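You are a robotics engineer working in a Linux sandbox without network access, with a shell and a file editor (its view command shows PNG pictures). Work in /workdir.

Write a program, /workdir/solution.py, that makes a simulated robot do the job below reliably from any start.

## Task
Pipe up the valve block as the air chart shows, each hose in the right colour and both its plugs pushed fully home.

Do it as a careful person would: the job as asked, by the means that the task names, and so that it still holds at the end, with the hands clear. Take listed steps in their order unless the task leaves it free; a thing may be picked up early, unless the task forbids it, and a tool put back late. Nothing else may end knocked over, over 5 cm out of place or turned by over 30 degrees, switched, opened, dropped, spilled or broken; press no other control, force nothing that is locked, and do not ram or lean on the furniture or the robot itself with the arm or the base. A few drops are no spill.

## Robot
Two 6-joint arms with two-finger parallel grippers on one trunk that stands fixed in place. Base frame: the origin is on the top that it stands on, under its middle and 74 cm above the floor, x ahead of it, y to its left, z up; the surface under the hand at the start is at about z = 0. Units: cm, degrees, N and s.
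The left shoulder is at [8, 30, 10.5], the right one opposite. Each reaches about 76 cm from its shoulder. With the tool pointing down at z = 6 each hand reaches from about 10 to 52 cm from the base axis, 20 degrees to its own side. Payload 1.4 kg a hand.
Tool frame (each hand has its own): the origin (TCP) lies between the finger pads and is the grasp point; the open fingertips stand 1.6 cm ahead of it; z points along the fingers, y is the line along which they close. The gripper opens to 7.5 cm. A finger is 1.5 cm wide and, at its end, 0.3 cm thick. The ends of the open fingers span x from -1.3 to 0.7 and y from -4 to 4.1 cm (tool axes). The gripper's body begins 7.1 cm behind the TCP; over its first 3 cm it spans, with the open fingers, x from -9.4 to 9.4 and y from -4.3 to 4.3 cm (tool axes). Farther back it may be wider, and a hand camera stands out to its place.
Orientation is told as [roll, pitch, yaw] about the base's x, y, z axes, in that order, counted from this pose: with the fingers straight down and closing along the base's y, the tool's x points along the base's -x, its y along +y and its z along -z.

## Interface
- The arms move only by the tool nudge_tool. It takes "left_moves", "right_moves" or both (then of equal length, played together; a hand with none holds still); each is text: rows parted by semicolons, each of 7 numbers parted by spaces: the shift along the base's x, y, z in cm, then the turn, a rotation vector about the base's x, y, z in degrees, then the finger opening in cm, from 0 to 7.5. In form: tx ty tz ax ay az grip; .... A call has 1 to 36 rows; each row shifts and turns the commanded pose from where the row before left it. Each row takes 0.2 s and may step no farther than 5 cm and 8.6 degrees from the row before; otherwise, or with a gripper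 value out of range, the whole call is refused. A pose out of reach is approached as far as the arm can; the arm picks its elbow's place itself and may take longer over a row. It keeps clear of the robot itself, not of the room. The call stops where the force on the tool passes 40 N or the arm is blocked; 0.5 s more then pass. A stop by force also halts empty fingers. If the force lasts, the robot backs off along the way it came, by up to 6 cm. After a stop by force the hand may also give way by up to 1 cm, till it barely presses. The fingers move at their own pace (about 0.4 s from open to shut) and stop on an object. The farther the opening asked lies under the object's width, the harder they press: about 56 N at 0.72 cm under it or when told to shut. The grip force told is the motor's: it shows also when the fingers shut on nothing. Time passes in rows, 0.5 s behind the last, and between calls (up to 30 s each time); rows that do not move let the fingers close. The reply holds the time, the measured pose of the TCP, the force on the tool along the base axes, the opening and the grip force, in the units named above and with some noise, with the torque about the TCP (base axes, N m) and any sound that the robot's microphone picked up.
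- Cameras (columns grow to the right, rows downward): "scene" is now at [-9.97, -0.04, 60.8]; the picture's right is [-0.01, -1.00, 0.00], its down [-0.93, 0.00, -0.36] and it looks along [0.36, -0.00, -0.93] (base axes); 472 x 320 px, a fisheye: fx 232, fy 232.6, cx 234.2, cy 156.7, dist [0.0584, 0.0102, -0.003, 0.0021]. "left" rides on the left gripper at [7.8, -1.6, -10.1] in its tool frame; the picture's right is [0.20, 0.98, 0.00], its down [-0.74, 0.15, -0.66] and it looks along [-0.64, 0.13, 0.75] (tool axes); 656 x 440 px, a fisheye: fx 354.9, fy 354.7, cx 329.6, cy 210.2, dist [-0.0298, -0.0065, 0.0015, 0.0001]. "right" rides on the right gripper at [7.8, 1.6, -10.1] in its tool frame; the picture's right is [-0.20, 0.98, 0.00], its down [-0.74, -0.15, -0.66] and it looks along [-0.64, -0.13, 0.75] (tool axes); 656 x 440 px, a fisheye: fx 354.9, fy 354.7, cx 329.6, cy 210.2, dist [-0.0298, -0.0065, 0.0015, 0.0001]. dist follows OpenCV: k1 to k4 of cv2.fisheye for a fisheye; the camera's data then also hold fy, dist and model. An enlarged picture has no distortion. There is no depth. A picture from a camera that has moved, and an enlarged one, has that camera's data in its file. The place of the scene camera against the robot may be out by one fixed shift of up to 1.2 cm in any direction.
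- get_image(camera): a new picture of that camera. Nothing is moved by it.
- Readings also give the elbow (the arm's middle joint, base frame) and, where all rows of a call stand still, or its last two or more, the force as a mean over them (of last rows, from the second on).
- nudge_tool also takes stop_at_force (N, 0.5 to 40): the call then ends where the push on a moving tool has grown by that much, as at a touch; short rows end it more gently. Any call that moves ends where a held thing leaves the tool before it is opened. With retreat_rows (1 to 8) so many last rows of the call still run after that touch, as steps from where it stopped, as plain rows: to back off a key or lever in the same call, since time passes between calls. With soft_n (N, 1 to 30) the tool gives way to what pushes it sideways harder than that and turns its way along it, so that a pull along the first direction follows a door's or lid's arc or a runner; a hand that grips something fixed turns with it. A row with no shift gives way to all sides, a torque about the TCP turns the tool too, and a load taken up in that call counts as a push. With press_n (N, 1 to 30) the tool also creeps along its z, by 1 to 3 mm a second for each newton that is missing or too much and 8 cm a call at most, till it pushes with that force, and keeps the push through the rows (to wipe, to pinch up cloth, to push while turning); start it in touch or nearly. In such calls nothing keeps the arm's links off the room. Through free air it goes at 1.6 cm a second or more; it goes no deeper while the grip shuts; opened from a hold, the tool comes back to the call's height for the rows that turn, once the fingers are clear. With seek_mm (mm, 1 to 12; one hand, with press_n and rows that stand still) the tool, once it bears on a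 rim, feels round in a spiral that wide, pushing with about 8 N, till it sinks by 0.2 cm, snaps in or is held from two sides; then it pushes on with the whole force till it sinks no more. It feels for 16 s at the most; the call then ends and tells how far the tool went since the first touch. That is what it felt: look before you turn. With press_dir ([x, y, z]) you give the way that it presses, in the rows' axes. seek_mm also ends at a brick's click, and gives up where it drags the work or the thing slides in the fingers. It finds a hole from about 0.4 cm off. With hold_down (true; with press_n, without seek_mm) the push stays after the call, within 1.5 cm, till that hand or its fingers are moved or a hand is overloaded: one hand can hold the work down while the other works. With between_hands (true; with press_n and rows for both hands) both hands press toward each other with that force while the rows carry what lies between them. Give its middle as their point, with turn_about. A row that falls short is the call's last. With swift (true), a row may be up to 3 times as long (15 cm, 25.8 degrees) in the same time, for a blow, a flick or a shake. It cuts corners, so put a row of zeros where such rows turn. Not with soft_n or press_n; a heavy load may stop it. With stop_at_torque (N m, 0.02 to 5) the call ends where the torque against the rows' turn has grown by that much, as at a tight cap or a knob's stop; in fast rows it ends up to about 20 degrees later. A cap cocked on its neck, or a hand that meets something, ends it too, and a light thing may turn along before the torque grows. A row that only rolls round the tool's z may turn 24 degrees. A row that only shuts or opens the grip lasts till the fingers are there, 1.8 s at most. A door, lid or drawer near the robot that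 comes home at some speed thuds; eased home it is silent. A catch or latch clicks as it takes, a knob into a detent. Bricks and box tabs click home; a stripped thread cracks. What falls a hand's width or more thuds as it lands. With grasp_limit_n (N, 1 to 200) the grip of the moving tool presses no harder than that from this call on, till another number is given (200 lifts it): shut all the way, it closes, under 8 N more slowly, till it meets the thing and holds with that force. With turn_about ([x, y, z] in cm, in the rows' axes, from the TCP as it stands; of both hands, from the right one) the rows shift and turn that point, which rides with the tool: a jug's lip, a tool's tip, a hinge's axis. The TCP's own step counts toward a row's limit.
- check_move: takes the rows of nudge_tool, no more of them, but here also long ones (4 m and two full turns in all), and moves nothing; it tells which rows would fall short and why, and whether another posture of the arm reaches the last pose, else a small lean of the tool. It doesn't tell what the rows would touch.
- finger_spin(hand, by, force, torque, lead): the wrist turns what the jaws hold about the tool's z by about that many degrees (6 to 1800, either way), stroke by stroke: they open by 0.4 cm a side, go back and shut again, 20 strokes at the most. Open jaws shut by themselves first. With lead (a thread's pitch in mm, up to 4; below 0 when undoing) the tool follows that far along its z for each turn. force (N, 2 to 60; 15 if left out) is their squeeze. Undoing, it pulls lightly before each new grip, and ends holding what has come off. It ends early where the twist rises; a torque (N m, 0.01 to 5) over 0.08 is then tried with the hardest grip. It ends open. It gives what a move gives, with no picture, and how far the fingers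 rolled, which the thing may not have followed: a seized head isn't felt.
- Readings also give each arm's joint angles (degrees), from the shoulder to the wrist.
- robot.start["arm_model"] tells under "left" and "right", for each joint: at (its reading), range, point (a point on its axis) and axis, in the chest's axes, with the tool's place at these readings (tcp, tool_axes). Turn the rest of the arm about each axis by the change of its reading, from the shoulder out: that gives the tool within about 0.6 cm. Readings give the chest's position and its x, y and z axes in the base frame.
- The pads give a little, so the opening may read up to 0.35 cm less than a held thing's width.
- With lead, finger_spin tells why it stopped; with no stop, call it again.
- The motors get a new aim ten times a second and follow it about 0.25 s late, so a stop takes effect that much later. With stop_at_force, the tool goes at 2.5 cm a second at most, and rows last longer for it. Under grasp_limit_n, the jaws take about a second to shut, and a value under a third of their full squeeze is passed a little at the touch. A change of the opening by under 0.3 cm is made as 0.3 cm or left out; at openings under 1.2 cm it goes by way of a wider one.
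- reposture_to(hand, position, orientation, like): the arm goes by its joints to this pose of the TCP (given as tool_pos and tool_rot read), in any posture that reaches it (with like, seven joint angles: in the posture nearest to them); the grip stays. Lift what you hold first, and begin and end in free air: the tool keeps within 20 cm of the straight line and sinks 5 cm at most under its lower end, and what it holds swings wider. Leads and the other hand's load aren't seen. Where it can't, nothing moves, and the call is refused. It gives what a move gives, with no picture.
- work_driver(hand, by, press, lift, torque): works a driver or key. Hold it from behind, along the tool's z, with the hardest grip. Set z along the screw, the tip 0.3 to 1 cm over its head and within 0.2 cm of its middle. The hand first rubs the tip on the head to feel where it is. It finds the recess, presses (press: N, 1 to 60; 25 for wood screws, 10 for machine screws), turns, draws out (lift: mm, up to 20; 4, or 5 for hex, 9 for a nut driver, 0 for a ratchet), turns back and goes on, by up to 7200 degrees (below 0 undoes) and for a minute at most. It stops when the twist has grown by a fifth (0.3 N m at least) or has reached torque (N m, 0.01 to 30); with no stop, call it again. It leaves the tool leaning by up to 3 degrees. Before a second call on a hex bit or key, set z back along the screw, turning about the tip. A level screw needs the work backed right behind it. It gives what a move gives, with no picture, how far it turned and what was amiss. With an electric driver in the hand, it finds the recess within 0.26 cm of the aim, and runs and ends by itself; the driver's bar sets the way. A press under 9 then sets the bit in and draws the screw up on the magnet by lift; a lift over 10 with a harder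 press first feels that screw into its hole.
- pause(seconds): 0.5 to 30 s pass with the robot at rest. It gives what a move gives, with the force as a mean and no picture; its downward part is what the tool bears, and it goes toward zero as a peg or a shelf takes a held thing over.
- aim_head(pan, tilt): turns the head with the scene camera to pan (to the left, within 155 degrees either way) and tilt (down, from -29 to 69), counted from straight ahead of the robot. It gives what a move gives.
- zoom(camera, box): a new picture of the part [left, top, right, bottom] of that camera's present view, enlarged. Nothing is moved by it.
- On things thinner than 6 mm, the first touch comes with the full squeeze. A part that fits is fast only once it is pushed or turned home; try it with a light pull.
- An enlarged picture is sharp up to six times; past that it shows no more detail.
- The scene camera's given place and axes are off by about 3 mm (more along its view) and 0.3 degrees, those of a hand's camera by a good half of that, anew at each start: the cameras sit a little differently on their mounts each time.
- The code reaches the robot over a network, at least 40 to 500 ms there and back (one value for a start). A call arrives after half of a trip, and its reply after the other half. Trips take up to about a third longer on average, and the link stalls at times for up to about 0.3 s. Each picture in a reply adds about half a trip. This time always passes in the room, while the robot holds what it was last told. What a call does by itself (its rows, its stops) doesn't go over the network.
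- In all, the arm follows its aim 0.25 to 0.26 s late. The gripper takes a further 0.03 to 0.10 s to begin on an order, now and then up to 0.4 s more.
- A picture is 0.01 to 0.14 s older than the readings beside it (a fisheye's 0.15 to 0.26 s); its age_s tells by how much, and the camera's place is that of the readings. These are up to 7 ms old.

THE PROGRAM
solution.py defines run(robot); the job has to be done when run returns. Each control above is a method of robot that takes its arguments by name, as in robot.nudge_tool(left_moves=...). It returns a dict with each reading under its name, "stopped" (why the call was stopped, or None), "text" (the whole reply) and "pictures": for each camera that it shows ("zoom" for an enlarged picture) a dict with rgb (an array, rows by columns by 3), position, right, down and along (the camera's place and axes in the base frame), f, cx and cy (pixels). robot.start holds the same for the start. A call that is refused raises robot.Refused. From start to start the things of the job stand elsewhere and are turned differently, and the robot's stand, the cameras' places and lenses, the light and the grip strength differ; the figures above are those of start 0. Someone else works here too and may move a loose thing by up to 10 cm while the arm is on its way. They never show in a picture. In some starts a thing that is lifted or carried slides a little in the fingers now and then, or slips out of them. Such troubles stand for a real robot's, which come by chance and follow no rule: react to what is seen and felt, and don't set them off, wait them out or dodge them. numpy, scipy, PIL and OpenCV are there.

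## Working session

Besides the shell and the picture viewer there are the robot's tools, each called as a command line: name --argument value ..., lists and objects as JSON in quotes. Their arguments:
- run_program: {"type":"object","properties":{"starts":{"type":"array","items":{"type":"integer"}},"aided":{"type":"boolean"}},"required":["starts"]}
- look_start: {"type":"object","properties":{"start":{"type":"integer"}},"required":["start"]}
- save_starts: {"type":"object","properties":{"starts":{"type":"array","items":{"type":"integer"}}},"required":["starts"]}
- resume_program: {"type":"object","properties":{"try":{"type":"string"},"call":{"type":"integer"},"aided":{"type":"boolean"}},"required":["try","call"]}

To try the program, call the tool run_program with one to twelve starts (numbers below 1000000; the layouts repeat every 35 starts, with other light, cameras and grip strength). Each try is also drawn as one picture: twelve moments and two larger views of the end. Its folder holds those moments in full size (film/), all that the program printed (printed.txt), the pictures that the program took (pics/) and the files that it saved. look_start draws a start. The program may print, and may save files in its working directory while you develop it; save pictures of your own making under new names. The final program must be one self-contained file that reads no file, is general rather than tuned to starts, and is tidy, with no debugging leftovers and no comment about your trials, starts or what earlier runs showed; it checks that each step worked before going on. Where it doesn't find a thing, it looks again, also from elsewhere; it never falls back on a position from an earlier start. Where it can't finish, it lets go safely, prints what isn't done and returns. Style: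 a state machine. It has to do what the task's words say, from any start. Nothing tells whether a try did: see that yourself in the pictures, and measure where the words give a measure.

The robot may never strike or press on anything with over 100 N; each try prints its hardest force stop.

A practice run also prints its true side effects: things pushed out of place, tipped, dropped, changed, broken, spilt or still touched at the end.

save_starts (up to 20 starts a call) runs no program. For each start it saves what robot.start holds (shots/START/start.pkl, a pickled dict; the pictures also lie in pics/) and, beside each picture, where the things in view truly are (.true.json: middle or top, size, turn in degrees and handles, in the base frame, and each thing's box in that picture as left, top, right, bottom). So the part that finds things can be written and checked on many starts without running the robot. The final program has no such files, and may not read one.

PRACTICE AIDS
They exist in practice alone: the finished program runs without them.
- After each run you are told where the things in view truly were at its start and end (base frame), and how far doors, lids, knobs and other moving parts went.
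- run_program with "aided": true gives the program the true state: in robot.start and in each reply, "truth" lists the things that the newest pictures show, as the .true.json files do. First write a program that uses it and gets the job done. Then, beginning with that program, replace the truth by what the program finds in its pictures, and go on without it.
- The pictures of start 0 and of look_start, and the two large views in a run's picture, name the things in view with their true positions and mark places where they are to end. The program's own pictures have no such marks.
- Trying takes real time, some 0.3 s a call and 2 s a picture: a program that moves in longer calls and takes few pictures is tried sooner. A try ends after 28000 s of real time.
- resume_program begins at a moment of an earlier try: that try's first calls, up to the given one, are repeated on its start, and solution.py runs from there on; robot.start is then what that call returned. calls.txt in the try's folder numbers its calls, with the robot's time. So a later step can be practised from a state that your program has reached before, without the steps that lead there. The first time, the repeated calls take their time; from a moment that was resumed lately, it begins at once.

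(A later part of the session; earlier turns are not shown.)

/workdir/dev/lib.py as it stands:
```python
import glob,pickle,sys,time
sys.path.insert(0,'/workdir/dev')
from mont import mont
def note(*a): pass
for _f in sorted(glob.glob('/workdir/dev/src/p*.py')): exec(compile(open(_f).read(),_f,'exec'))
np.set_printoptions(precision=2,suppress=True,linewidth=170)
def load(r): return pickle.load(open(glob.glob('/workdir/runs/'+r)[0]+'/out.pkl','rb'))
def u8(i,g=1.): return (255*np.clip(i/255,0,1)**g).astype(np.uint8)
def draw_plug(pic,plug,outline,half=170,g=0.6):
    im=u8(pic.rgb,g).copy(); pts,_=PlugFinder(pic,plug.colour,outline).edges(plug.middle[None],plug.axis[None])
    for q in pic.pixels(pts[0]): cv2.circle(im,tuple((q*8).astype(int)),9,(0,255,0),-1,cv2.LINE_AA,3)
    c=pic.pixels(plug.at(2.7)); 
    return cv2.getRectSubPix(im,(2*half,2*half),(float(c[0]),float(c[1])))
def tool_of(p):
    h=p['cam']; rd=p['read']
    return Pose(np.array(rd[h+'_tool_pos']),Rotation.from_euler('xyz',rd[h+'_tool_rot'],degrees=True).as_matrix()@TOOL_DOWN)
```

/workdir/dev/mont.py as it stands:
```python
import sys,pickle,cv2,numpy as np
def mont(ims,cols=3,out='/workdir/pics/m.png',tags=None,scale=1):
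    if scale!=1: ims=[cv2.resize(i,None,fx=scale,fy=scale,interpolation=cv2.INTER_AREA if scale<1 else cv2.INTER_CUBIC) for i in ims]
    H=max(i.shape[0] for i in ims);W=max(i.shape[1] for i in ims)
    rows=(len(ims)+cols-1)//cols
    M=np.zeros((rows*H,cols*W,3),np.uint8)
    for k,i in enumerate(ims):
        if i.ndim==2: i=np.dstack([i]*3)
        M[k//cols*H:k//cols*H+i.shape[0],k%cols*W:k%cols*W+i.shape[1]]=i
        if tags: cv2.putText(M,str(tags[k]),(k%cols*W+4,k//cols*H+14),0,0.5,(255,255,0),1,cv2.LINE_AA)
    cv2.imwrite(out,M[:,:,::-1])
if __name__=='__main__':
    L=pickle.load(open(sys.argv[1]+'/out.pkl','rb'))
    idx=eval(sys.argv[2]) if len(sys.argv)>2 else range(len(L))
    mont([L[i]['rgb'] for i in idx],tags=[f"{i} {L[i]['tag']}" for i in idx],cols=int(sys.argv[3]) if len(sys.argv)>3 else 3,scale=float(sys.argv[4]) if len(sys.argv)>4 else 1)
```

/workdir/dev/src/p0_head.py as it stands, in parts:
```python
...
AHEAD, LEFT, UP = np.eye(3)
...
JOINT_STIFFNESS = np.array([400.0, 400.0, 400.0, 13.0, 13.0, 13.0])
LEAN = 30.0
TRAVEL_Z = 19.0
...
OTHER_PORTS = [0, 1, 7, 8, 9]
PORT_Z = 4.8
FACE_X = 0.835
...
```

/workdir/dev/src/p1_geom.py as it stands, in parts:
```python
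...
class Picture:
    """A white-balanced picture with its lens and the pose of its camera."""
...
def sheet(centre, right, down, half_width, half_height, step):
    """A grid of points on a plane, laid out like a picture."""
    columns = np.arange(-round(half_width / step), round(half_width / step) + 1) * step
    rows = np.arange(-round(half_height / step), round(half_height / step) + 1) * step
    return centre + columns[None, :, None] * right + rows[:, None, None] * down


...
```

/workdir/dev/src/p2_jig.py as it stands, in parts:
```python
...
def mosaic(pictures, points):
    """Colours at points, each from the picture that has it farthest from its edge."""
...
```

```bash
cd /workdir; sed -n '26,150p' runs/011_start0/log.txt | grep -vE "hover|down|n 3[0-9] " | sed -E 's/\. (left|right) n [0-9]+ //' | cut -c1-300
```

```text
[36 49s p20]    [34.57, 13.42, 5.3] [-0.4, -25.9, -1.4] F [-4.36, 1.28, 2.43] w 1.22  
[36 49s p20]   push 0.25 0 tip [0.08 0.01 0.08] rot [ 0.01  0.23 -0.17] dq [-0.05  0.24  0.02 -0.44  0.15  0.07] M [-0.03, -0.12, 0.05] None
[37 51s p20]    [34.65, 13.37, 5.35] [-0.1, -25.6, -1.6] F [-6.08, 2.78, 2.7] w 1.22  
[37 51s p20]   push 0.18 3 tip [ 0.16 -0.03  0.11] rot [ 0.29  0.52 -0.24] dq [-0.09 -0.38  0.75 -3.8   1.33  0.2 ] M [-0.03, -0.03, 0.04] None
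[38 52s p20]    [34.7, 13.39, 5.34] [-0.2, -25.9, -1.5] F [-8.25, 0.55, 5.15] w 1.22  
[38 52s p20]   push 0.26 6 tip [ 0.21 -0.01  0.12] rot [ 0.19  0.22 -0.18] dq [-0.2  -0.11  0.21 -6.15  2.43  0.13] M [0.03, -0.07, 0.05] None
[39 54s p20]    [35.54, 13.31, 5.4] [-0.4, -27.5, -1.0] F [-8.07, 1.22, -2.05] w 1.22  
[39 54s p20]   push 0.31 9 tip [ 1.08 -0.07  0.27] rot [-0.02 -1.37  0.23] dq [-0.02 -0.45  0.16 -7.17  2.94  0.26] M [-0.01, 0.14, 0.07] None
[40 56s p20]    [35.87, 13.35, 5.42] [-0.2, -26.8, -1.2] F [-16.21, 1.49, 2.71] w 1.22  
[40 56s p20]   push 1.18 12 tip [ 1.4  -0.04  0.25] rot [ 0.17 -0.68  0.12] dq [ -0.45   0.    -0.23 -11.     4.13  -0.06] M [0.01, 0.03, 0.07] None
[41 56s p21]    tip [1.11 0.03 0.04] ang [ 0.    0.33 -0.6 ] tool [-0.6  28.57  0.48]
[42 58s p21]    [35.95, 13.37, 5.46] [-0.1, -26.5, -1.3] F [-29.97, 5.44, 4.76] w 1.22  
[42 58s p21]   push 1.50 15 tip [ 1.47 -0.02  0.27] rot [ 0.27 -0.38  0.06] dq [ -0.67   0.21  -0.42 -14.3    5.29  -0.19] M [-0.84, -1.99, -0.16] None
[43 60s p21]    [36.0, 13.37, 5.48] [-0.1, -26.3, -1.2] F [-36.26, 7.64, 6.22] w 1.22  
[43 60s p21]   push 1.57 18 tip [ 1.52 -0.01  0.28] rot [ 0.27 -0.18  0.16] dq [ -0.72   0.1   -0.34 -17.41   6.5   -0.3 ] M [-1.27, -2.6, -0.18] None
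[44 62s p21]    [35.62, 13.42, 5.43] [0.2, -25.5, -1.7] F [-2.4, -0.1, -0.2] w 1.22  ['stops so far: 1, the hardest at 41 N', 'stopped in row 4 (left hand): the force on the tool passed its limit at 41 N (the readings are from after the stop); the commanded pose is now the measured one']
[44 62s p21]   push 1.62 21 tip [1.12 0.02 0.19] rot [ 0.56  0.61 -0.21] dq [ -1.     0.22  -0.55 -21.09   7.88  -0.22] M [0.04, -0.04, -0.04] stopped in row 4 (left hand): the force on the tool passed its limit at 41 N (the readings are from after the stop); the commanded pose is now the measured o
[45 62s p22]    tip [1.04 0.04 0.05] ang [ 0.    1.16 -0.69] tool [-0.7  27.74  0.63]
[46 64s p22]    [35.5, 13.4, 5.44] [0.2, -25.3, -1.8] F [-0.79, -0.06, -0.12] w 2.42  ['stops so far: 1, the hardest at 41 N']
[48 66s p23]    [32.24, 12.96, 13.41] [-0.6, -26.7, -1.7] F [0.6, 0.6, 0.0] w 2.42  ['stops so far: 1, the hardest at 41 N']
[51 76s p24]    [-21.52, 57.94, 19.16] [0.1, -30.4, 134.9] F [-0.8, 0.6, 1.0] w 2.42  ['stops so far: 1, the hardest at 41 N']
[52 76s p25] TRUE [(array([36.3, 13. ,  4.5]), array([ 1.  , -0.05,  0.05]))]
[53 76s p26] PLUG white hose plug left [27.7 28.8  0.7] 79.22 port 4
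[55 88s p26]    [27.07, 27.2, 5.26] [0.8, -29.2, 79.4] F [-0.1, 0.7, 1.3] w 2.83  ['stops so far: 1, the hardest at 41 N']
[58 90s p28]    [27.11, 27.51, 3.57] [-0.2, -29.7, 79.8] F [0.3, -1.0, 1.3] w 2.83  ['stops so far: 1, the hardest at 41 N']
[60 93s p29]    [27.28, 27.62, 1.72] [0.0, -30.1, 79.6] F [-1.3, -0.1, 0.6] w 2.83  ['stops so far: 1, the hardest at 41 N']
[62 95s p30]    [27.23, 27.57, 1.58] [0.1, -30.2, 79.3] F [-1.11, -0.26, 2.36] w 1.25  ['stops so far: 1, the hardest at 41 N']
[63 96s p30]    [27.39, 27.59, 8.35] [-0.2, -30.3, 79.4] F [1.8, 0.1, -1.8] w 1.25  ['stops so far: 1, the hardest at 41 N']
[64 96s p31] held [-0.02 -0.05  1.07] [-2.64 -0.05  2.72] [0.  2.1 0. ] 0.44
[65 101s p31]    [29.48, 6.24, 6.12] [1.0, -30.9, 0.1] F [0.7, 1.1, -0.3] w 1.25  ['stops so far: 1, the hardest at 41 N']
[66 101s p32] held [ 0.06 -0.08  0.98] [-2.57 -0.08  2.62] [-0.   2.1 -0. ] 0.58
[67 101s p33]    tip [-4.71  0.93  0.98] ang [ 0.   -1.53  1.73] tool [ 1.74 33.63  0.47]
[68 104s p33]    [32.03, 5.32, 5.18] [0.2, -29.0, -1.4] F [-1.44, 1.42, -0.28] w 1.25  ['stops so far: 1, the hardest at 41 N']
[69 104s p34]    tip [-2.34 -0.2  -0.07] ang [ 0.    0.52 -0.36] tool [-0.36 31.58  0.14]
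[70 106s p34]    [33.02, 5.5, 5.12] [-0.1, -29.1, -0.8] F [-2.16, 1.5, -0.47] w 1.25  ['stops so far: 1, the hardest at 41 N']
[71 106s p35]    tip [-1.37  0.03 -0.13] ang [-0.    0.45  0.08] tool [ 0.08 31.65 -0.13]
[72 109s p35]    [33.65, 5.42, 5.3] [-0.1, -29.6, -1.1] F [-1.07, 0.78, -0.06] w 1.25  ['stops so far: 1, the hardest at 41 N']
[73 109s p36]    tip [-0.74 -0.1   0.05] ang [ 0.    0.07 -0.18] tool [-0.18 32.03 -0.14]
[74 111s p36]    [33.95, 5.54, 5.21] [0.0, -29.7, -1.1] F [-1.94, 1.35, -0.01] w 1.25  ['stops so far: 1, the hardest at 41 N']
[75 111s p37]    tip [-0.45  0.06 -0.02] ang [ 0.   -0.04 -0.11] tool [-0.11 32.14 -0.01]
[77 113s p38]    [34.39, 5.55, 5.23] [0.0, -29.2, -1.3] F [-5.07, 2.36, 1.95] w 1.25  ['stops so far: 1, the hardest at 41 N']
[77 113s p38]   push 0.25 0 tip [-0.03  0.01  0.02] rot [ 0.08  0.48 -0.21] dq [-0.14  0.2   0.01 -0.61  0.3  -0.04] M [0.01, -0.13, 0.06] None
[78 115s p38]    [34.43, 5.53, 5.26] [0.0, -29.3, -1.3] F [-4.64, 0.57, 3.22] w 1.25  ['stops so far: 1, the hardest at 41 N']
[78 115s p38]   push 0.07 3 tip [ 0.01 -0.01  0.06] rot [ 0.07  0.38 -0.21] dq [-0.03 -0.09  0.28 -2.83  1.86  0.2 ] M [0.02, -0.02, 0.03] None
[79 116s p38]    [34.48, 5.49, 5.28] [-0.1, -29.4, -1.2] F [-7.46, 1.79, 3.6] w 1.25  ['stops so far: 1, the hardest at 41 N']
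[79 116s p38]   push 0.11 6 tip [ 0.06 -0.05  0.08] rot [-0.02  0.28 -0.16] dq [-0.19 -0.07  0.16 -5.02  3.36  0.11] M [-0.01, -0.02, 0.05] None
[80 118s p38]    [34.89, 5.45, 5.32] [0.0, -30.3, -1.1] F [-8.69, 1.5, 2.33] w 1.25  ['stops so far: 1, the hardest at 41 N']
[80 118s p38]   push 0.16 9 tip [ 0.49 -0.07  0.18] rot [ 0.05 -0.62 -0.01] dq [-0.26 -0.22  0.07 -6.54  4.22  0.28] M [0.0, 0.1, 0.02] None
[81 120s p38]    [35.56, 5.46, 5.33] [-0.2, -30.9, -0.7] F [-15.15, 2.88, -0.34] w 1.25  ['stops so far: 1, the hardest at 41 N']
[81 120s p38]   push 0.59 12 tip [ 1.17 -0.05  0.23] rot [-0.13 -1.22  0.29] dq [-0.24 -0.2  -0.23 -8.19  5.37  0.23] M [-0.03, 0.04, 0.09] None
[82 120s p39]    tip [ 0.9  -0.01  0.08] ang [ 0.   -0.81 -0.21] tool [-0.21 32.91  0.12]
[83 122s p39]    [36.09, 5.46, 5.39] [-0.3, -30.7, -0.6] F [-15.97, 2.9, 1.14] w 1.25  ['heard: snap', 'stops so far: 1, the hardest at 41 N']
[83 122s p39]   push 1.27 15 tip [ 1.69 -0.05  0.27] rot [-0.21 -1.01  0.34] dq [ -0.44  -0.04  -0.36 -10.94   6.92   0.02] M [-0.03, 0.17, 0.08] None
[84 124s p39]    [36.26, 5.49, 5.42] [0.0, -30.1, -0.8] F [-25.13, 3.1, 5.17] w 1.25  ['stops so far: 1, the hardest at 41 N']
[84 124s p39]   push 1.79 18 tip [ 1.85 -0.02  0.27] rot [ 0.06 -0.42  0.29] dq [ -0.8    0.05  -0.33 -14.35   8.45  -0.28] M [-0.05, 0.02, 0.17] None
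[85 125s p39]    [36.34, 5.5, 5.42] [0.0, -29.9, -0.7] F [-29.24, 3.27, 6.79] w 1.25  ['stops so far: 1, the hardest at 41 N']
[85 125s p39]   push 1.95 21 tip [ 1.93 -0.    0.25] rot [ 0.06 -0.22  0.39] dq [ -0.93   0.03  -0.38 -17.01   9.97  -0.45] M [-0.07, -0.02, 0.21] None
[86 125s p40]    tip [ 1.44 -0.03  0.06] ang [ 0.    0.58 -0.55] tool [-0.55 31.52  0.44]
[87 128s p40]    [36.41, 5.51, 5.46] [0.0, -30.0, -0.8] F [-30.07, 1.96, 5.93] w 1.25  ['stops so far: 1, the hardest at 41 N']
[87 128s p40]   push 2.03 24 tip [2.  0.  0.3] rot [ 0.06 -0.32  0.29] dq [ -1.05   0.13  -0.57 -19.3   11.41  -0.33] M [-0.01, 0.09, 0.22] None
[88 129s p40]    [35.94, 5.53, 5.36] [0.3, -29.0, -1.6] F [-34.9, 3.45, 7.45] w 1.25  ['stops so far: 2, the hardest at 41 N', 'stopped in row 4 (left hand): the arm was blocked; the commanded pose is now the measured one']
[88 129s p40]   push 2.10 27 tip [ 1.51 -0.01  0.14] rot [ 0.34  0.67 -0.37] dq [ -1.45   0.28  -0.84 -22.55  13.44  -0.17] M [0.05, -0.11, 0.0] stopped in row 4 (left hand): the arm was blocked; the commanded pose is now the measured one
[89 131s p40]    [35.84, 5.53, 5.36] [0.3, -28.8, -1.7] F [-1.27, 0.43, -0.05] w 2.44  ['stops so far: 2, the hardest at 41 N']
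[91 134s p41]    [32.69, 5.05, 13.3] [-0.7, -30.0, -1.0] F [0.6, 0.0, -1.0] w 2.44  ['stops so far: 2, the hardest at 41 N']
[94 143s p42]    [-21.52, 57.81, 19.3] [0.2, -30.5, 134.7] F [1.6, -1.2, -1.1] w 2.44  ['stops so far: 2, the hardest at 41 N']
[95 143s p43] TRUE [(array([36.8,  5. ,  4.5]), array([1., 0., 0.]))]
[96 143s p44] PLUG orange hose plug right [21.5  2.5  0.9] 115.35 port 6
[98 156s p44]    [22.04, 0.96, 5.43] [0.4, -29.3, 114.3] F [-0.2, -0.8, 1.6] w 2.83  ['stops so far: 2, the hardest at 41 N']
[101 159s p46]    [22.22, 1.39, 3.4] [0.3, -29.7, 118.7] F [-2.2, -1.3, -0.3] w 2.83  ['stops so far: 2, the hardest at 41 N']
[103 161s p47]    [22.37, 1.43, 1.7] [0.3, -29.9, 118.7] F [-0.9, -0.8, 4.6] w 2.83  ['stops so far: 2, the hardest at 41 N']
[105 163s p48]    [22.46, 1.57, 1.71] [-0.1, -30.4, 118.8] F [0.34, -0.68, 4.78] w 1.25  ['stops so far: 2, the hardest at 41 N']
[106 165s p48]    [22.62, 1.79, 8.32] [-0.7, -30.6, 119.2] F [-1.0, -0.4, -1.4] w 1.25  ['stops so far: 2, the hardest at 41 N']
[107 165s p49] held [0.3  0.07 1.  ] [-2.46  0.07  2.41] [-0.  -2.9 -0. ] 0.64
[108 170s p49]    [29.62, -2.66, 6.05] [-0.1, -29.6, 1.1] F [-1.0, 1.4, 0.2] w 1.25  ['stops so far: 2, the hardest at 41 N']
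[109 170s p50] held [0.33 0.06 0.96] [-2.42  0.06  2.38] [-0.  -2.8 -0. ] 0.68
[110 170s p51]    tip [-4.76  0.63  1.06] ang [ 0.   -3.25 -0.91] tool [-0.81 30.45  1.81]
[111 174s p51]    [32.85, -3.17, 5.11] [-1.5, -27.6, 1.3] F [-1.79, -1.33, -0.56] w 1.25  ['stops so far: 2, the hardest at 41 N']
[112 174s p52]    tip [-1.53  0.04  0.01] ang [ 0.   -1.34 -1.36] tool [-1.35 28.54  0.31]
[113 176s p52]    [33.27, -3.34, 5.25] [-1.8, -26.4, 2.7] F [-1.52, -1.05, -0.77] w 1.25  ['stops so far: 2, the hardest at 41 N']
[114 176s p53]    tip [-1.17 -0.06  0.08] ang [ 0.   -0.13 -0.09] tool [-0.09 27.33 -0.05]
[115 178s p53]    [33.69, -3.26, 5.18] [-2.1, -26.0, 2.9] F [-1.28, -1.29, -1.01] w 1.25  ['stops so far: 2, the hardest at 41 N']
[116 178s p54]    tip [-0.72  0.01 -0.03] ang [ 0.    0.21 -0.  ] tool [-0.   26.99 -0.31]
[117 180s p54]    [33.99, -3.27, 5.17] [-2.1, -26.0, 2.9] F [-1.74, -1.35, -0.48] w 1.25  ['stops so far: 2, the hardest at 41 N']
[118 180s p55]    tip [-0.43  0.   -0.03] ang [ 0.    0.23 -0.01] tool [-0.01 26.97 -0.34]
[120 187s p56]    [35.17, -3.61, 5.47] [0.8, -22.6, 6.5] F [-10.31, -1.44, 4.78] w 1.25 {'press_n': 25, 'press_dir': [1, 0, 0], 'seek_mm': 4} ['the right tool went since the first touch: [0.55, -0.24, 0.21]', 'stops so far: 2, the hardest at 41 N', 'stopped in row 5 (right hand): it sank and bears a
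[121 187s p57]    tip [0.57 0.03 0.06] ang [-0.    3.82  5.17] tool [ 5.03 23.38  2.09]
[122 187s p58] held [0.37 0.08 0.81] [-2.44  0.08  2.11] [ 0.  -5.3  0. ] 0.69
[123 187s p59]    tip [0.46 0.04 0.32] ang [-0.    1.44  4.87] tool [ 4.82 23.26  2.09]
[124 192s p59]    [34.86, -3.35, 5.45] [1.2, -24.0, 5.4] F [3.5, 1.8, -0.8] w 1.25 {'stop_at_force': 10} ['stops so far: 2, the hardest at 41 N']
[125 193s p59]    [34.47, -3.49, 5.34] [0.6, -23.4, 5.9] F [2.19, 1.74, -0.17] w 2.44  ['stops so far: 2, the hardest at 41 N']
[127 195s p60]    [30.47, -3.42, 13.25] [0.9, -23.4, 6.0] F [0.4, -0.5, -1.2] w 2.44  ['stops so far: 2, the hardest at 41 N']
[130 205s p61]    [-21.53, -57.81, 19.19] [0.0, -30.3, -135.1] F [1.6, 1.8, -2.2] w 2.44  ['stops so far: 2, the hardest at 41 N']
[131 205s p62] TRUE [(array([35.9, -3.1,  4.5]), array([1.  , 0.05, 0.05]))]
```

```bash
cd /workdir; for s in 2 6; do echo == $s; grep -E "PLUG|TRUE|held|push|heard|tip|hover|down" runs/011_start$s/log.txt | sed -E "s/\. (left|right) n [0-9]+ //; s/dq \[[^]]*\]//; s/'stops so far[^']*'//" | cut -c1-190; done | grep -vE "tip \[-[1-4]" | head -130
```

```text
== 2
[12 10s p8] PLUG blue hose plug left [30.3  3.1  0.7] -92.60 port 2
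[16 25s p10] hover [30.55  2.38  1.24] -94.08 0.03 0.63
[18 27s p11] hover [30.46  2.3   1.22] -94.47 0.03 0.59
[20 29s p12] down [ 0.24 -0.19  1.06] 0.62
[23 33s p13] held [0.26 0.12 0.98] [-2.48  0.12  2.43] [ 0. -2.  0.] 0.53
[25 38s p14] held [0.28 0.13 0.95] [-2.45  0.13  2.41] [ 0.  -1.9  0. ] 0.64
[32 45s p18]    tip [-0.65  0.03 -0.11] ang [-0.    0.15  0.1 ] tool [ 0.1  27.95 -0.03]
[34 47s p19]    tip [-0.25 -0.12  0.15] ang [ 0.   -0.12 -0.29] tool [-0.29 28.22 -0.16]
[36 49s p20]   push 0.25 0 tip [0.04 0.03 0.02] rot [ 0.24  0.27 -0.16]  M [-0.02, 0.0, 0.06] None
[37 50s p20]   push 0.14 3 tip [0.25 0.11 0.07] rot [ 0.31 -0.33 -0.11]  M [-0.01, 0.1, 0.01] None
[38 52s p20]   push 0.35 6 tip [0.4  0.18 0.1 ] rot [ 0.31 -0.33 -0.01]  M [-0.05, 0.11, 0.04] None
[39 54s p20]   push 0.50 9 tip [0.7  0.22 0.11] rot [ 0.13 -0.43  0.09]  M [0.03, 0.13, 0.03] None
[40 56s p20]   push 0.80 12 tip [1.17 0.18 0.16] rot [ 0.38 -1.04  0.14]  M [-0.02, 0.24, 0.03] None
[41 56s p21]    tip [ 0.95 -0.01  0.05] ang [ 0.   -0.48 -0.36] tool [-0.36 28.58  0.2 ]
[42 58s p21]   push 1.27 15 tip [1.47 0.27 0.2 ] rot [ 0.73 -0.84  0.23]  M [-0.02, 0.12, 0.07] None
[43 60s p21]   push 1.57 18 tip [1.77 0.32 0.2 ] rot [ 0.65 -0.74  0.28]  M [-0.91, -2.0, -0.21] None
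[44 61s p21]   push 1.87 21 tip [1.32 0.27 0.05] rot [ 0.77  0.35 -0.08]  M [-0.07, -0.74, -0.19] stopped in row 5 (left hand): the force on the tool passed its limit at 40 N (the readings a
[45 61s p22]    tip [1.22 0.01 0.06] ang [ 0.    0.51 -0.51] tool [-0.52 27.59  0.53]
[52 76s p25] TRUE [(array([36.5,  8. ,  4.5]), array([ 1.  , -0.05,  0.  ]))]
[53 76s p26] PLUG orange hose plug right [ 24.  -43.2   0.7] -82.23 port 7
[57 87s p28] hover [ 23.68 -43.32   1.06] -79.61 0.02 0.56
[59 89s p29] hover [ 23.72 -43.32   1.1 ] -79.34 0.02 0.55
[61 91s p30] down [0.23 0.05 1.3 ] 0.56
[64 95s p31] held [ 0.29 -0.07  1.16] [-2.42 -0.07  2.67] [ 0.  -0.8  0. ] 0.67
[66 99s p32] held [ 0.24 -0.07  1.23] [-2.47 -0.07  2.74] [-0.  -0.9 -0. ] 0.68
[73 106s p36]    tip [-0.71  0.11  0.03] ang [ 0.   -0.06  0.13] tool [ 0.13 29.16  0.04]
[75 108s p37]    tip [-0.33 -0.16 -0.09] ang [ 0.   -0.03 -0.15] tool [-0.15 29.13 -0.16]
[77 111s p38]   push 0.25 0 tip [ 0.05 -0.11 -0.17] rot [-0.04  0.68  0.09]  M [0.01, -0.02, -0.03] None
[78 112s p38]   push 0.15 3 tip [ 0.03  0.04 -0.12] rot [-0.12  0.68  0.34]  M [0.0, 0.07, -0.05] None
[79 114s p38]   push 0.13 6 tip [ 0.14 -0.04 -0.03] rot [-0.02  0.29  0.19]  M [0.01, 0.12, -0.04] None
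[80 116s p38]   push 0.24 9 tip [ 0.27 -0.12  0.01] rot [-0.1   0.18  0.04]  M [-0.01, 0.19, -0.05] None
[81 118s p38]   push 0.37 12 tip [ 0.32 -0.16  0.04] rot [-0.18  0.08 -0.01]  M [0.01, 0.04, -0.12] None
[82 118s p39]    tip [-0.03 -0.17 -0.25] ang [-0.    0.82  0.18] tool [ 0.18 28.28 -0.18]
[83 120s p39]   push 0.42 15 tip [ 0.42 -0.16 -0.02] rot [-0.37  0.37 -0.01]  M [-0.01, -0.01, -0.08] None
[84 122s p39]   push 0.52 18 tip [ 0.49 -0.19  0.04] rot [-0.37  0.47 -0.11]  M [0.02, 0.05, -0.11] None
[85 123s p39]   push 0.59 21 tip [ 0.54 -0.15  0.06] rot [-0.45  0.36 -0.06]  M [0.03, 0.11, -0.11] None
[86 123s p40]    tip [-0.03 -0.16 -0.31] ang [-0.    1.59  0.18] tool [ 0.19 27.51 -0.41]
[87 125s p40]   push 0.64 24 tip [ 0.09 -0.12 -0.17] rot [-0.42  1.47  0.09]  M [-0.04, -0.04, 0.0] stopped in row 4 (right hand): the arm was blocked; the commanded pose is now the measured
[94 138s p43] TRUE []
== 6
[12 10s p8] PLUG blue hose plug left [28.7 47.4  0.6] 95.19 port 1
[16 22s p10] hover [28.76 48.45  1.34] 93.75 0.05 0.53
[18 24s p11] hover [28.62 48.49  1.32] 93.62 0.05 0.53
[20 26s p12] down [ 0.23 -0.31  0.98] 0.57
[23 29s p13] held [ 0.43 -0.22  0.72] [-2.3  -0.22  2.2 ] [-0.  -1.6 -0. ] 0.57
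[25 34s p14] held [ 0.38 -0.22  0.79] [-2.34 -0.22  2.27] [ 0.  -1.5  0. ] 0.58
[32 40s p18]    tip [-0.69 -0.25  0.05] ang [ 0.   -0.05 -0.34] tool [-0.34 28.55 -0.25]
[34 42s p19]    tip [-0.48  0.11  0.08] ang [ 0.   -0.18  0.22] tool [ 0.22 28.68 -0.26]
[36 44s p20]   push 0.25 0 tip [ 0.14 -0.07 -0.08] rot [-0.13  0.13 -0.08]  M [0.02, -0.01, 0.02] None
[37 45s p20]   push 0.24 3 tip [ 0.31 -0.17 -0.01] rot [-0.05 -0.17 -0.13]  M [-0.03, 0.04, 0.01] None
[38 47s p20]   push 0.41 6 tip [ 0.59 -0.05  0.06] rot [ 0.12 -0.37  0.08]  M [-0.09, 0.04, -0.02] None
[39 48s p20]   push 0.69 9 tip [1.04 0.   0.12] rot [ 0.11 -0.97  0.28]  M [0.0, 0.17, -0.03] None
[40 50s p20]   push 1.14 12 tip [1.31 0.04 0.09] rot [ 0.37 -0.78  0.14]  M [0.0, 0.09, 0.04] None
[41 50s p21]    tip [1.06 0.   0.02] ang [ 0.   -0.26  0.14] tool [ 0.14 28.76 -0.19]
[42 52s p21]   push 1.41 15 tip [1.52 0.07 0.11] rot [ 0.63 -0.58  0.19]  M [0.02, 0.03, 0.02] None
[43 54s p21]    [36.33, 17.64, 6.46] [0.6, -32.5, -0.7] F [-20.57, 3.15, 2.1] w 1.17  ['heard: snap']
[43 54s p21]   push 1.62 18 tip [1.98 0.06 0.2 ] rot [ 0.62 -1.18  0.39]  M [-0.01, 0.15, 0.05] None
[44 55s p21]   push 2.08 21 tip [2.09 0.12 0.17] rot [ 0.8  -0.18  0.39]  M [0.01, -0.01, 0.05] None
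[45 55s p22]    tip [ 1.57 -0.    0.  ] ang [-0.    0.87  0.31] tool [ 0.31 27.63  0.15]
[46 57s p22]   push 2.19 24 tip [ 1.63 -0.01 -0.09] rot [0.48 0.92 0.08]  M [0.02, -0.05, -0.05] stopped in row 5 (left hand): the arm was blocked; the commanded pose is now the measured one
[52 68s p25] TRUE [(array([36.8, 18. ,  4.5]), array([1., 0., 0.]))]
[53 68s p26] PLUG orange hose plug right [ 27.7 -43.8   0.7] -95.44 port 7
[57 80s p28] hover [ 28.18 -44.2    0.99] -100.48 -0.01 0.58
[59 81s p29] hover [ 28.08 -44.28   0.97] -101.52 -0.01 0.58
[61 83s p30] down [ 0.32 -0.2   1.21] 0.61
[64 86s p31] held [0.41 0.13 1.05] [-2.26  0.13  2.63] [0.  0.6 0. ] 0.67
[66 91s p32] held [0.34 0.13 1.15] [-2.33  0.13  2.73] [-0.   0.6 -0. ] 0.68
[73 97s p36]    tip [-0.73  0.01  0.09] ang [ 0.   -0.33 -0.06] tool [-0.06 30.93  0.38]
[75 99s p37]    tip [-0.38  0.05  0.01] ang [ 0.   -0.12 -0.13] tool [-0.13 30.72  0.19]
[77 101s p38]   push 0.25 0 tip [ 0.24  0.04 -0.07] rot [-0.02  0.25 -0.16]  M [0.01, 0.02, -0.01] None
[78 103s p38]   push 0.34 3 tip [0.46 0.02 0.02] rot [ 0.23  0.03 -0.01]  M [-0.02, 0.06, -0.01] None
[79 104s p38]   push 0.56 6 tip [ 0.71 -0.01  0.02] rot [ 0.24  0.13 -0.01]  M [-0.04, 0.04, -0.04] None
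[80 106s p38]   push 0.81 9 tip [1.15 0.   0.1 ] rot [ 0.36 -0.48 -0.21]  M [-0.01, 0.24, -0.04] None
[81 108s p38]   push 1.25 12 tip [1.45 0.   0.06] rot [ 0.2  -0.36 -0.01]  M [-0.01, 0.01, -0.08] None
[82 108s p39]    tip [1.13 0.08 0.01] ang [-0.    0.14  0.38] tool [ 0.38 30.46  0.29]
[83 110s p39]    [36.13, -17.84, 5.98] [3.0, -30.6, -4.7] F [-18.33, -2.24, 1.5] w 1.24  ['heard: snap', ]
[83 110s p39]   push 1.55 15 tip [1.98 0.04 0.14] rot [ 0.08 -0.76 -0.16]  M [0.01, 0.23, -0.07] None
[84 111s p39]   push 2.08 18 tip [ 2.06 -0.01  0.09] rot [-0.12  0.06 -0.21]  M [0.01, -0.02, -0.08] None
[85 113s p39]   push 2.16 21 tip [ 2.13 -0.02  0.14] rot [-0.12  0.06 -0.21]  M [-0.03, 0.14, -0.11] None
[86 113s p40]    tip [ 1.59  0.08 -0.01] ang [-0.    1.04  0.42] tool [ 0.42 29.56 -0.15]
[87 116s p40]   push 2.23 24 tip [ 1.73 -0.03  0.09] rot [0.3  0.93 0.18]  M [-0.03, 0.23, 0.07] None
[88 117s p40]   push 1.83 27 tip [1.72 0.06 0.46] rot [ 0.85  0.18 -0.37]  M [0.05, 0.33, 0.09] None
[89 119s p40]   push 1.82 30 tip [1.73 0.11 0.74] rot [ 1.37 -0.77 -0.51]  M [0.09, 0.19, 0.09] None
[90 119s p41]    tip [1.52 0.03 0.41] ang [ 0.   -0.03 -0.52] tool [-0.52 30.63  1.38]
[91 119s p42]    tip [1.52 0.03 0.41] ang [ 0.   -0.04 -0.53] tool [-0.53 30.64  1.38]
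[92 124s p42]   push 1.73 0 tip [ 1.33  0.11 -0.87] rot [-1.53  1.25  1.16]  M [0.05, 0.07, -0.11] stopped in row 22 (right hand): the force on the tool passed its limit at 46 N (the reading
[93 124s p43]    tip [ 1.48  0.06 -0.58] ang [-0.    0.78  0.79] tool [ 0.81 29.82 -1.34]
[94 124s p44] held [0.31 0.14 0.86] [-2.59  0.14  1.95] [ 0.  -9.4  0. ] 0.70
[95 124s p45]    tip [1.32 0.09 0.24] ang [ 0.   -9.21  1.03] tool [ 0.82 29.81 -1.36]
[96 128s p45]   push 1.73 -8 tip [ 0.72 -0.02 -0.44] rot [-2.1   2.37  1.33]  M [-0.05, 0.06, -0.09] None
[97 128s p46]    tip [1.32 0.09 0.24] ang [ 0.   -9.15  1.05] tool [ 0.82 29.75 -1.5 ]
[98 131s p46]   push 1.73 0 tip [ 1.21  0.03 -0.13] rot [-1.87  1.57  0.97]  M [-0.01, 0.03, -0.09] None
[104 142s p49] TRUE [(array([ 36.7, -18. ,   4.5]), array([1.  , 0.  , 0.05]))]
[105 142s p50] PLUG white hose plug right [19.7 18.2  0.7] 87.27 port 4
[109 154s p52] hover [19.17 18.45  1.61] 83.53 0.01 0.61
[111 156s p53] hover [18.95 18.46  1.65] 83.30 0.00 0.60
[113 158s p54] down [ 0.04 -0.08  1.21] 0.60
[116 161s p55] held [-0.19  0.06  1.42] [-2.89  0.06  2.94] [ 0.  -0.6  0. ] 0.30
[118 165s p56] held [0.1  0.11 1.04] [-2.59  0.11  2.59] [ 0.  -0.1  0. ] 0.47
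[125 172s p60]    tip [-0.78 -0.03  0.03] ang [-0.    0.16  0.12] tool [ 0.12 29.74  0.29]
[127 174s p61]    tip [-0.47 -0.01 -0.05] ang [-0.    0.21  0.2 ] tool [ 0.2  29.69  0.29]
[129 180s p62]    [35.2, -0.02, 6.05] [2.9, -19.7, -2.5] F [-8.28, -1.62, 4.68] w 1.24 {'press_n': 25, 'press_dir': [1, 0, 0], 'seek_mm': 4} ['the right tool went since the first touch: [0.9
[130 180s p63]    tip [ 0.88  0.07 -0.28] ang [-0.    9.39  2.13] tool [ 2.04 20.51  0.65]
[131 180s p64] held [0.15 0.13 0.94] [-2.67  0.13  2.23] [-0.  -5.4 -0. ] 0.61
[132 180s p65]    tip [0.84 0.09 0.08] ang [-0.    3.96  2.01] tool [ 1.96 20.64  0.83]
[140 196s p68] TRUE [(array([36.2, -0.1,  4.5]), array([1.  , 0.05, 0.05]))]
```

```bash
cd /workdir/dev; sed -i 's/^PORT_Z = 4.8/PORT_Z = 4.5/; s/^LEAN = 30.0/LEAN = 38.0/' src/p0_head.py; cat > t13.py <<'E'
from lib import *
ims=[]
for r,sl in (('011_start0',slice(-3,None)),('011_start6',slice(-3,None)),('009_start3',slice(1,4))):
    L=load(r); g=Picture(L[0]).gains; P=[Picture(p,g) for p in L[sl]]
    ims.append(u8(mosaic(P,sheet(np.array([22,2,0.6]),-LEFT,-AHEAD,66,22,0.07)),0.8))
mont(ims,1)
E
python3 t13.py; grep -n "^\[87 " ../runs/011_start6/log.txt | cut -c1-500
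```

```text
90:[87 116s p40]    . right n 5 [35.92, -17.94, 6.03] [3.1, -28.9, -4.4] F [0.48, 2.1, -7.68] w 1.24  ['stops so far: 1']
91:[87 116s p40]   push 2.23 24 tip [ 1.73 -0.03  0.09] rot [0.3  0.93 0.18] dq [ -0.31   0.37  -0.92 -24.82   7.76   0.19] M [-0.03, 0.23, 0.07] None
```

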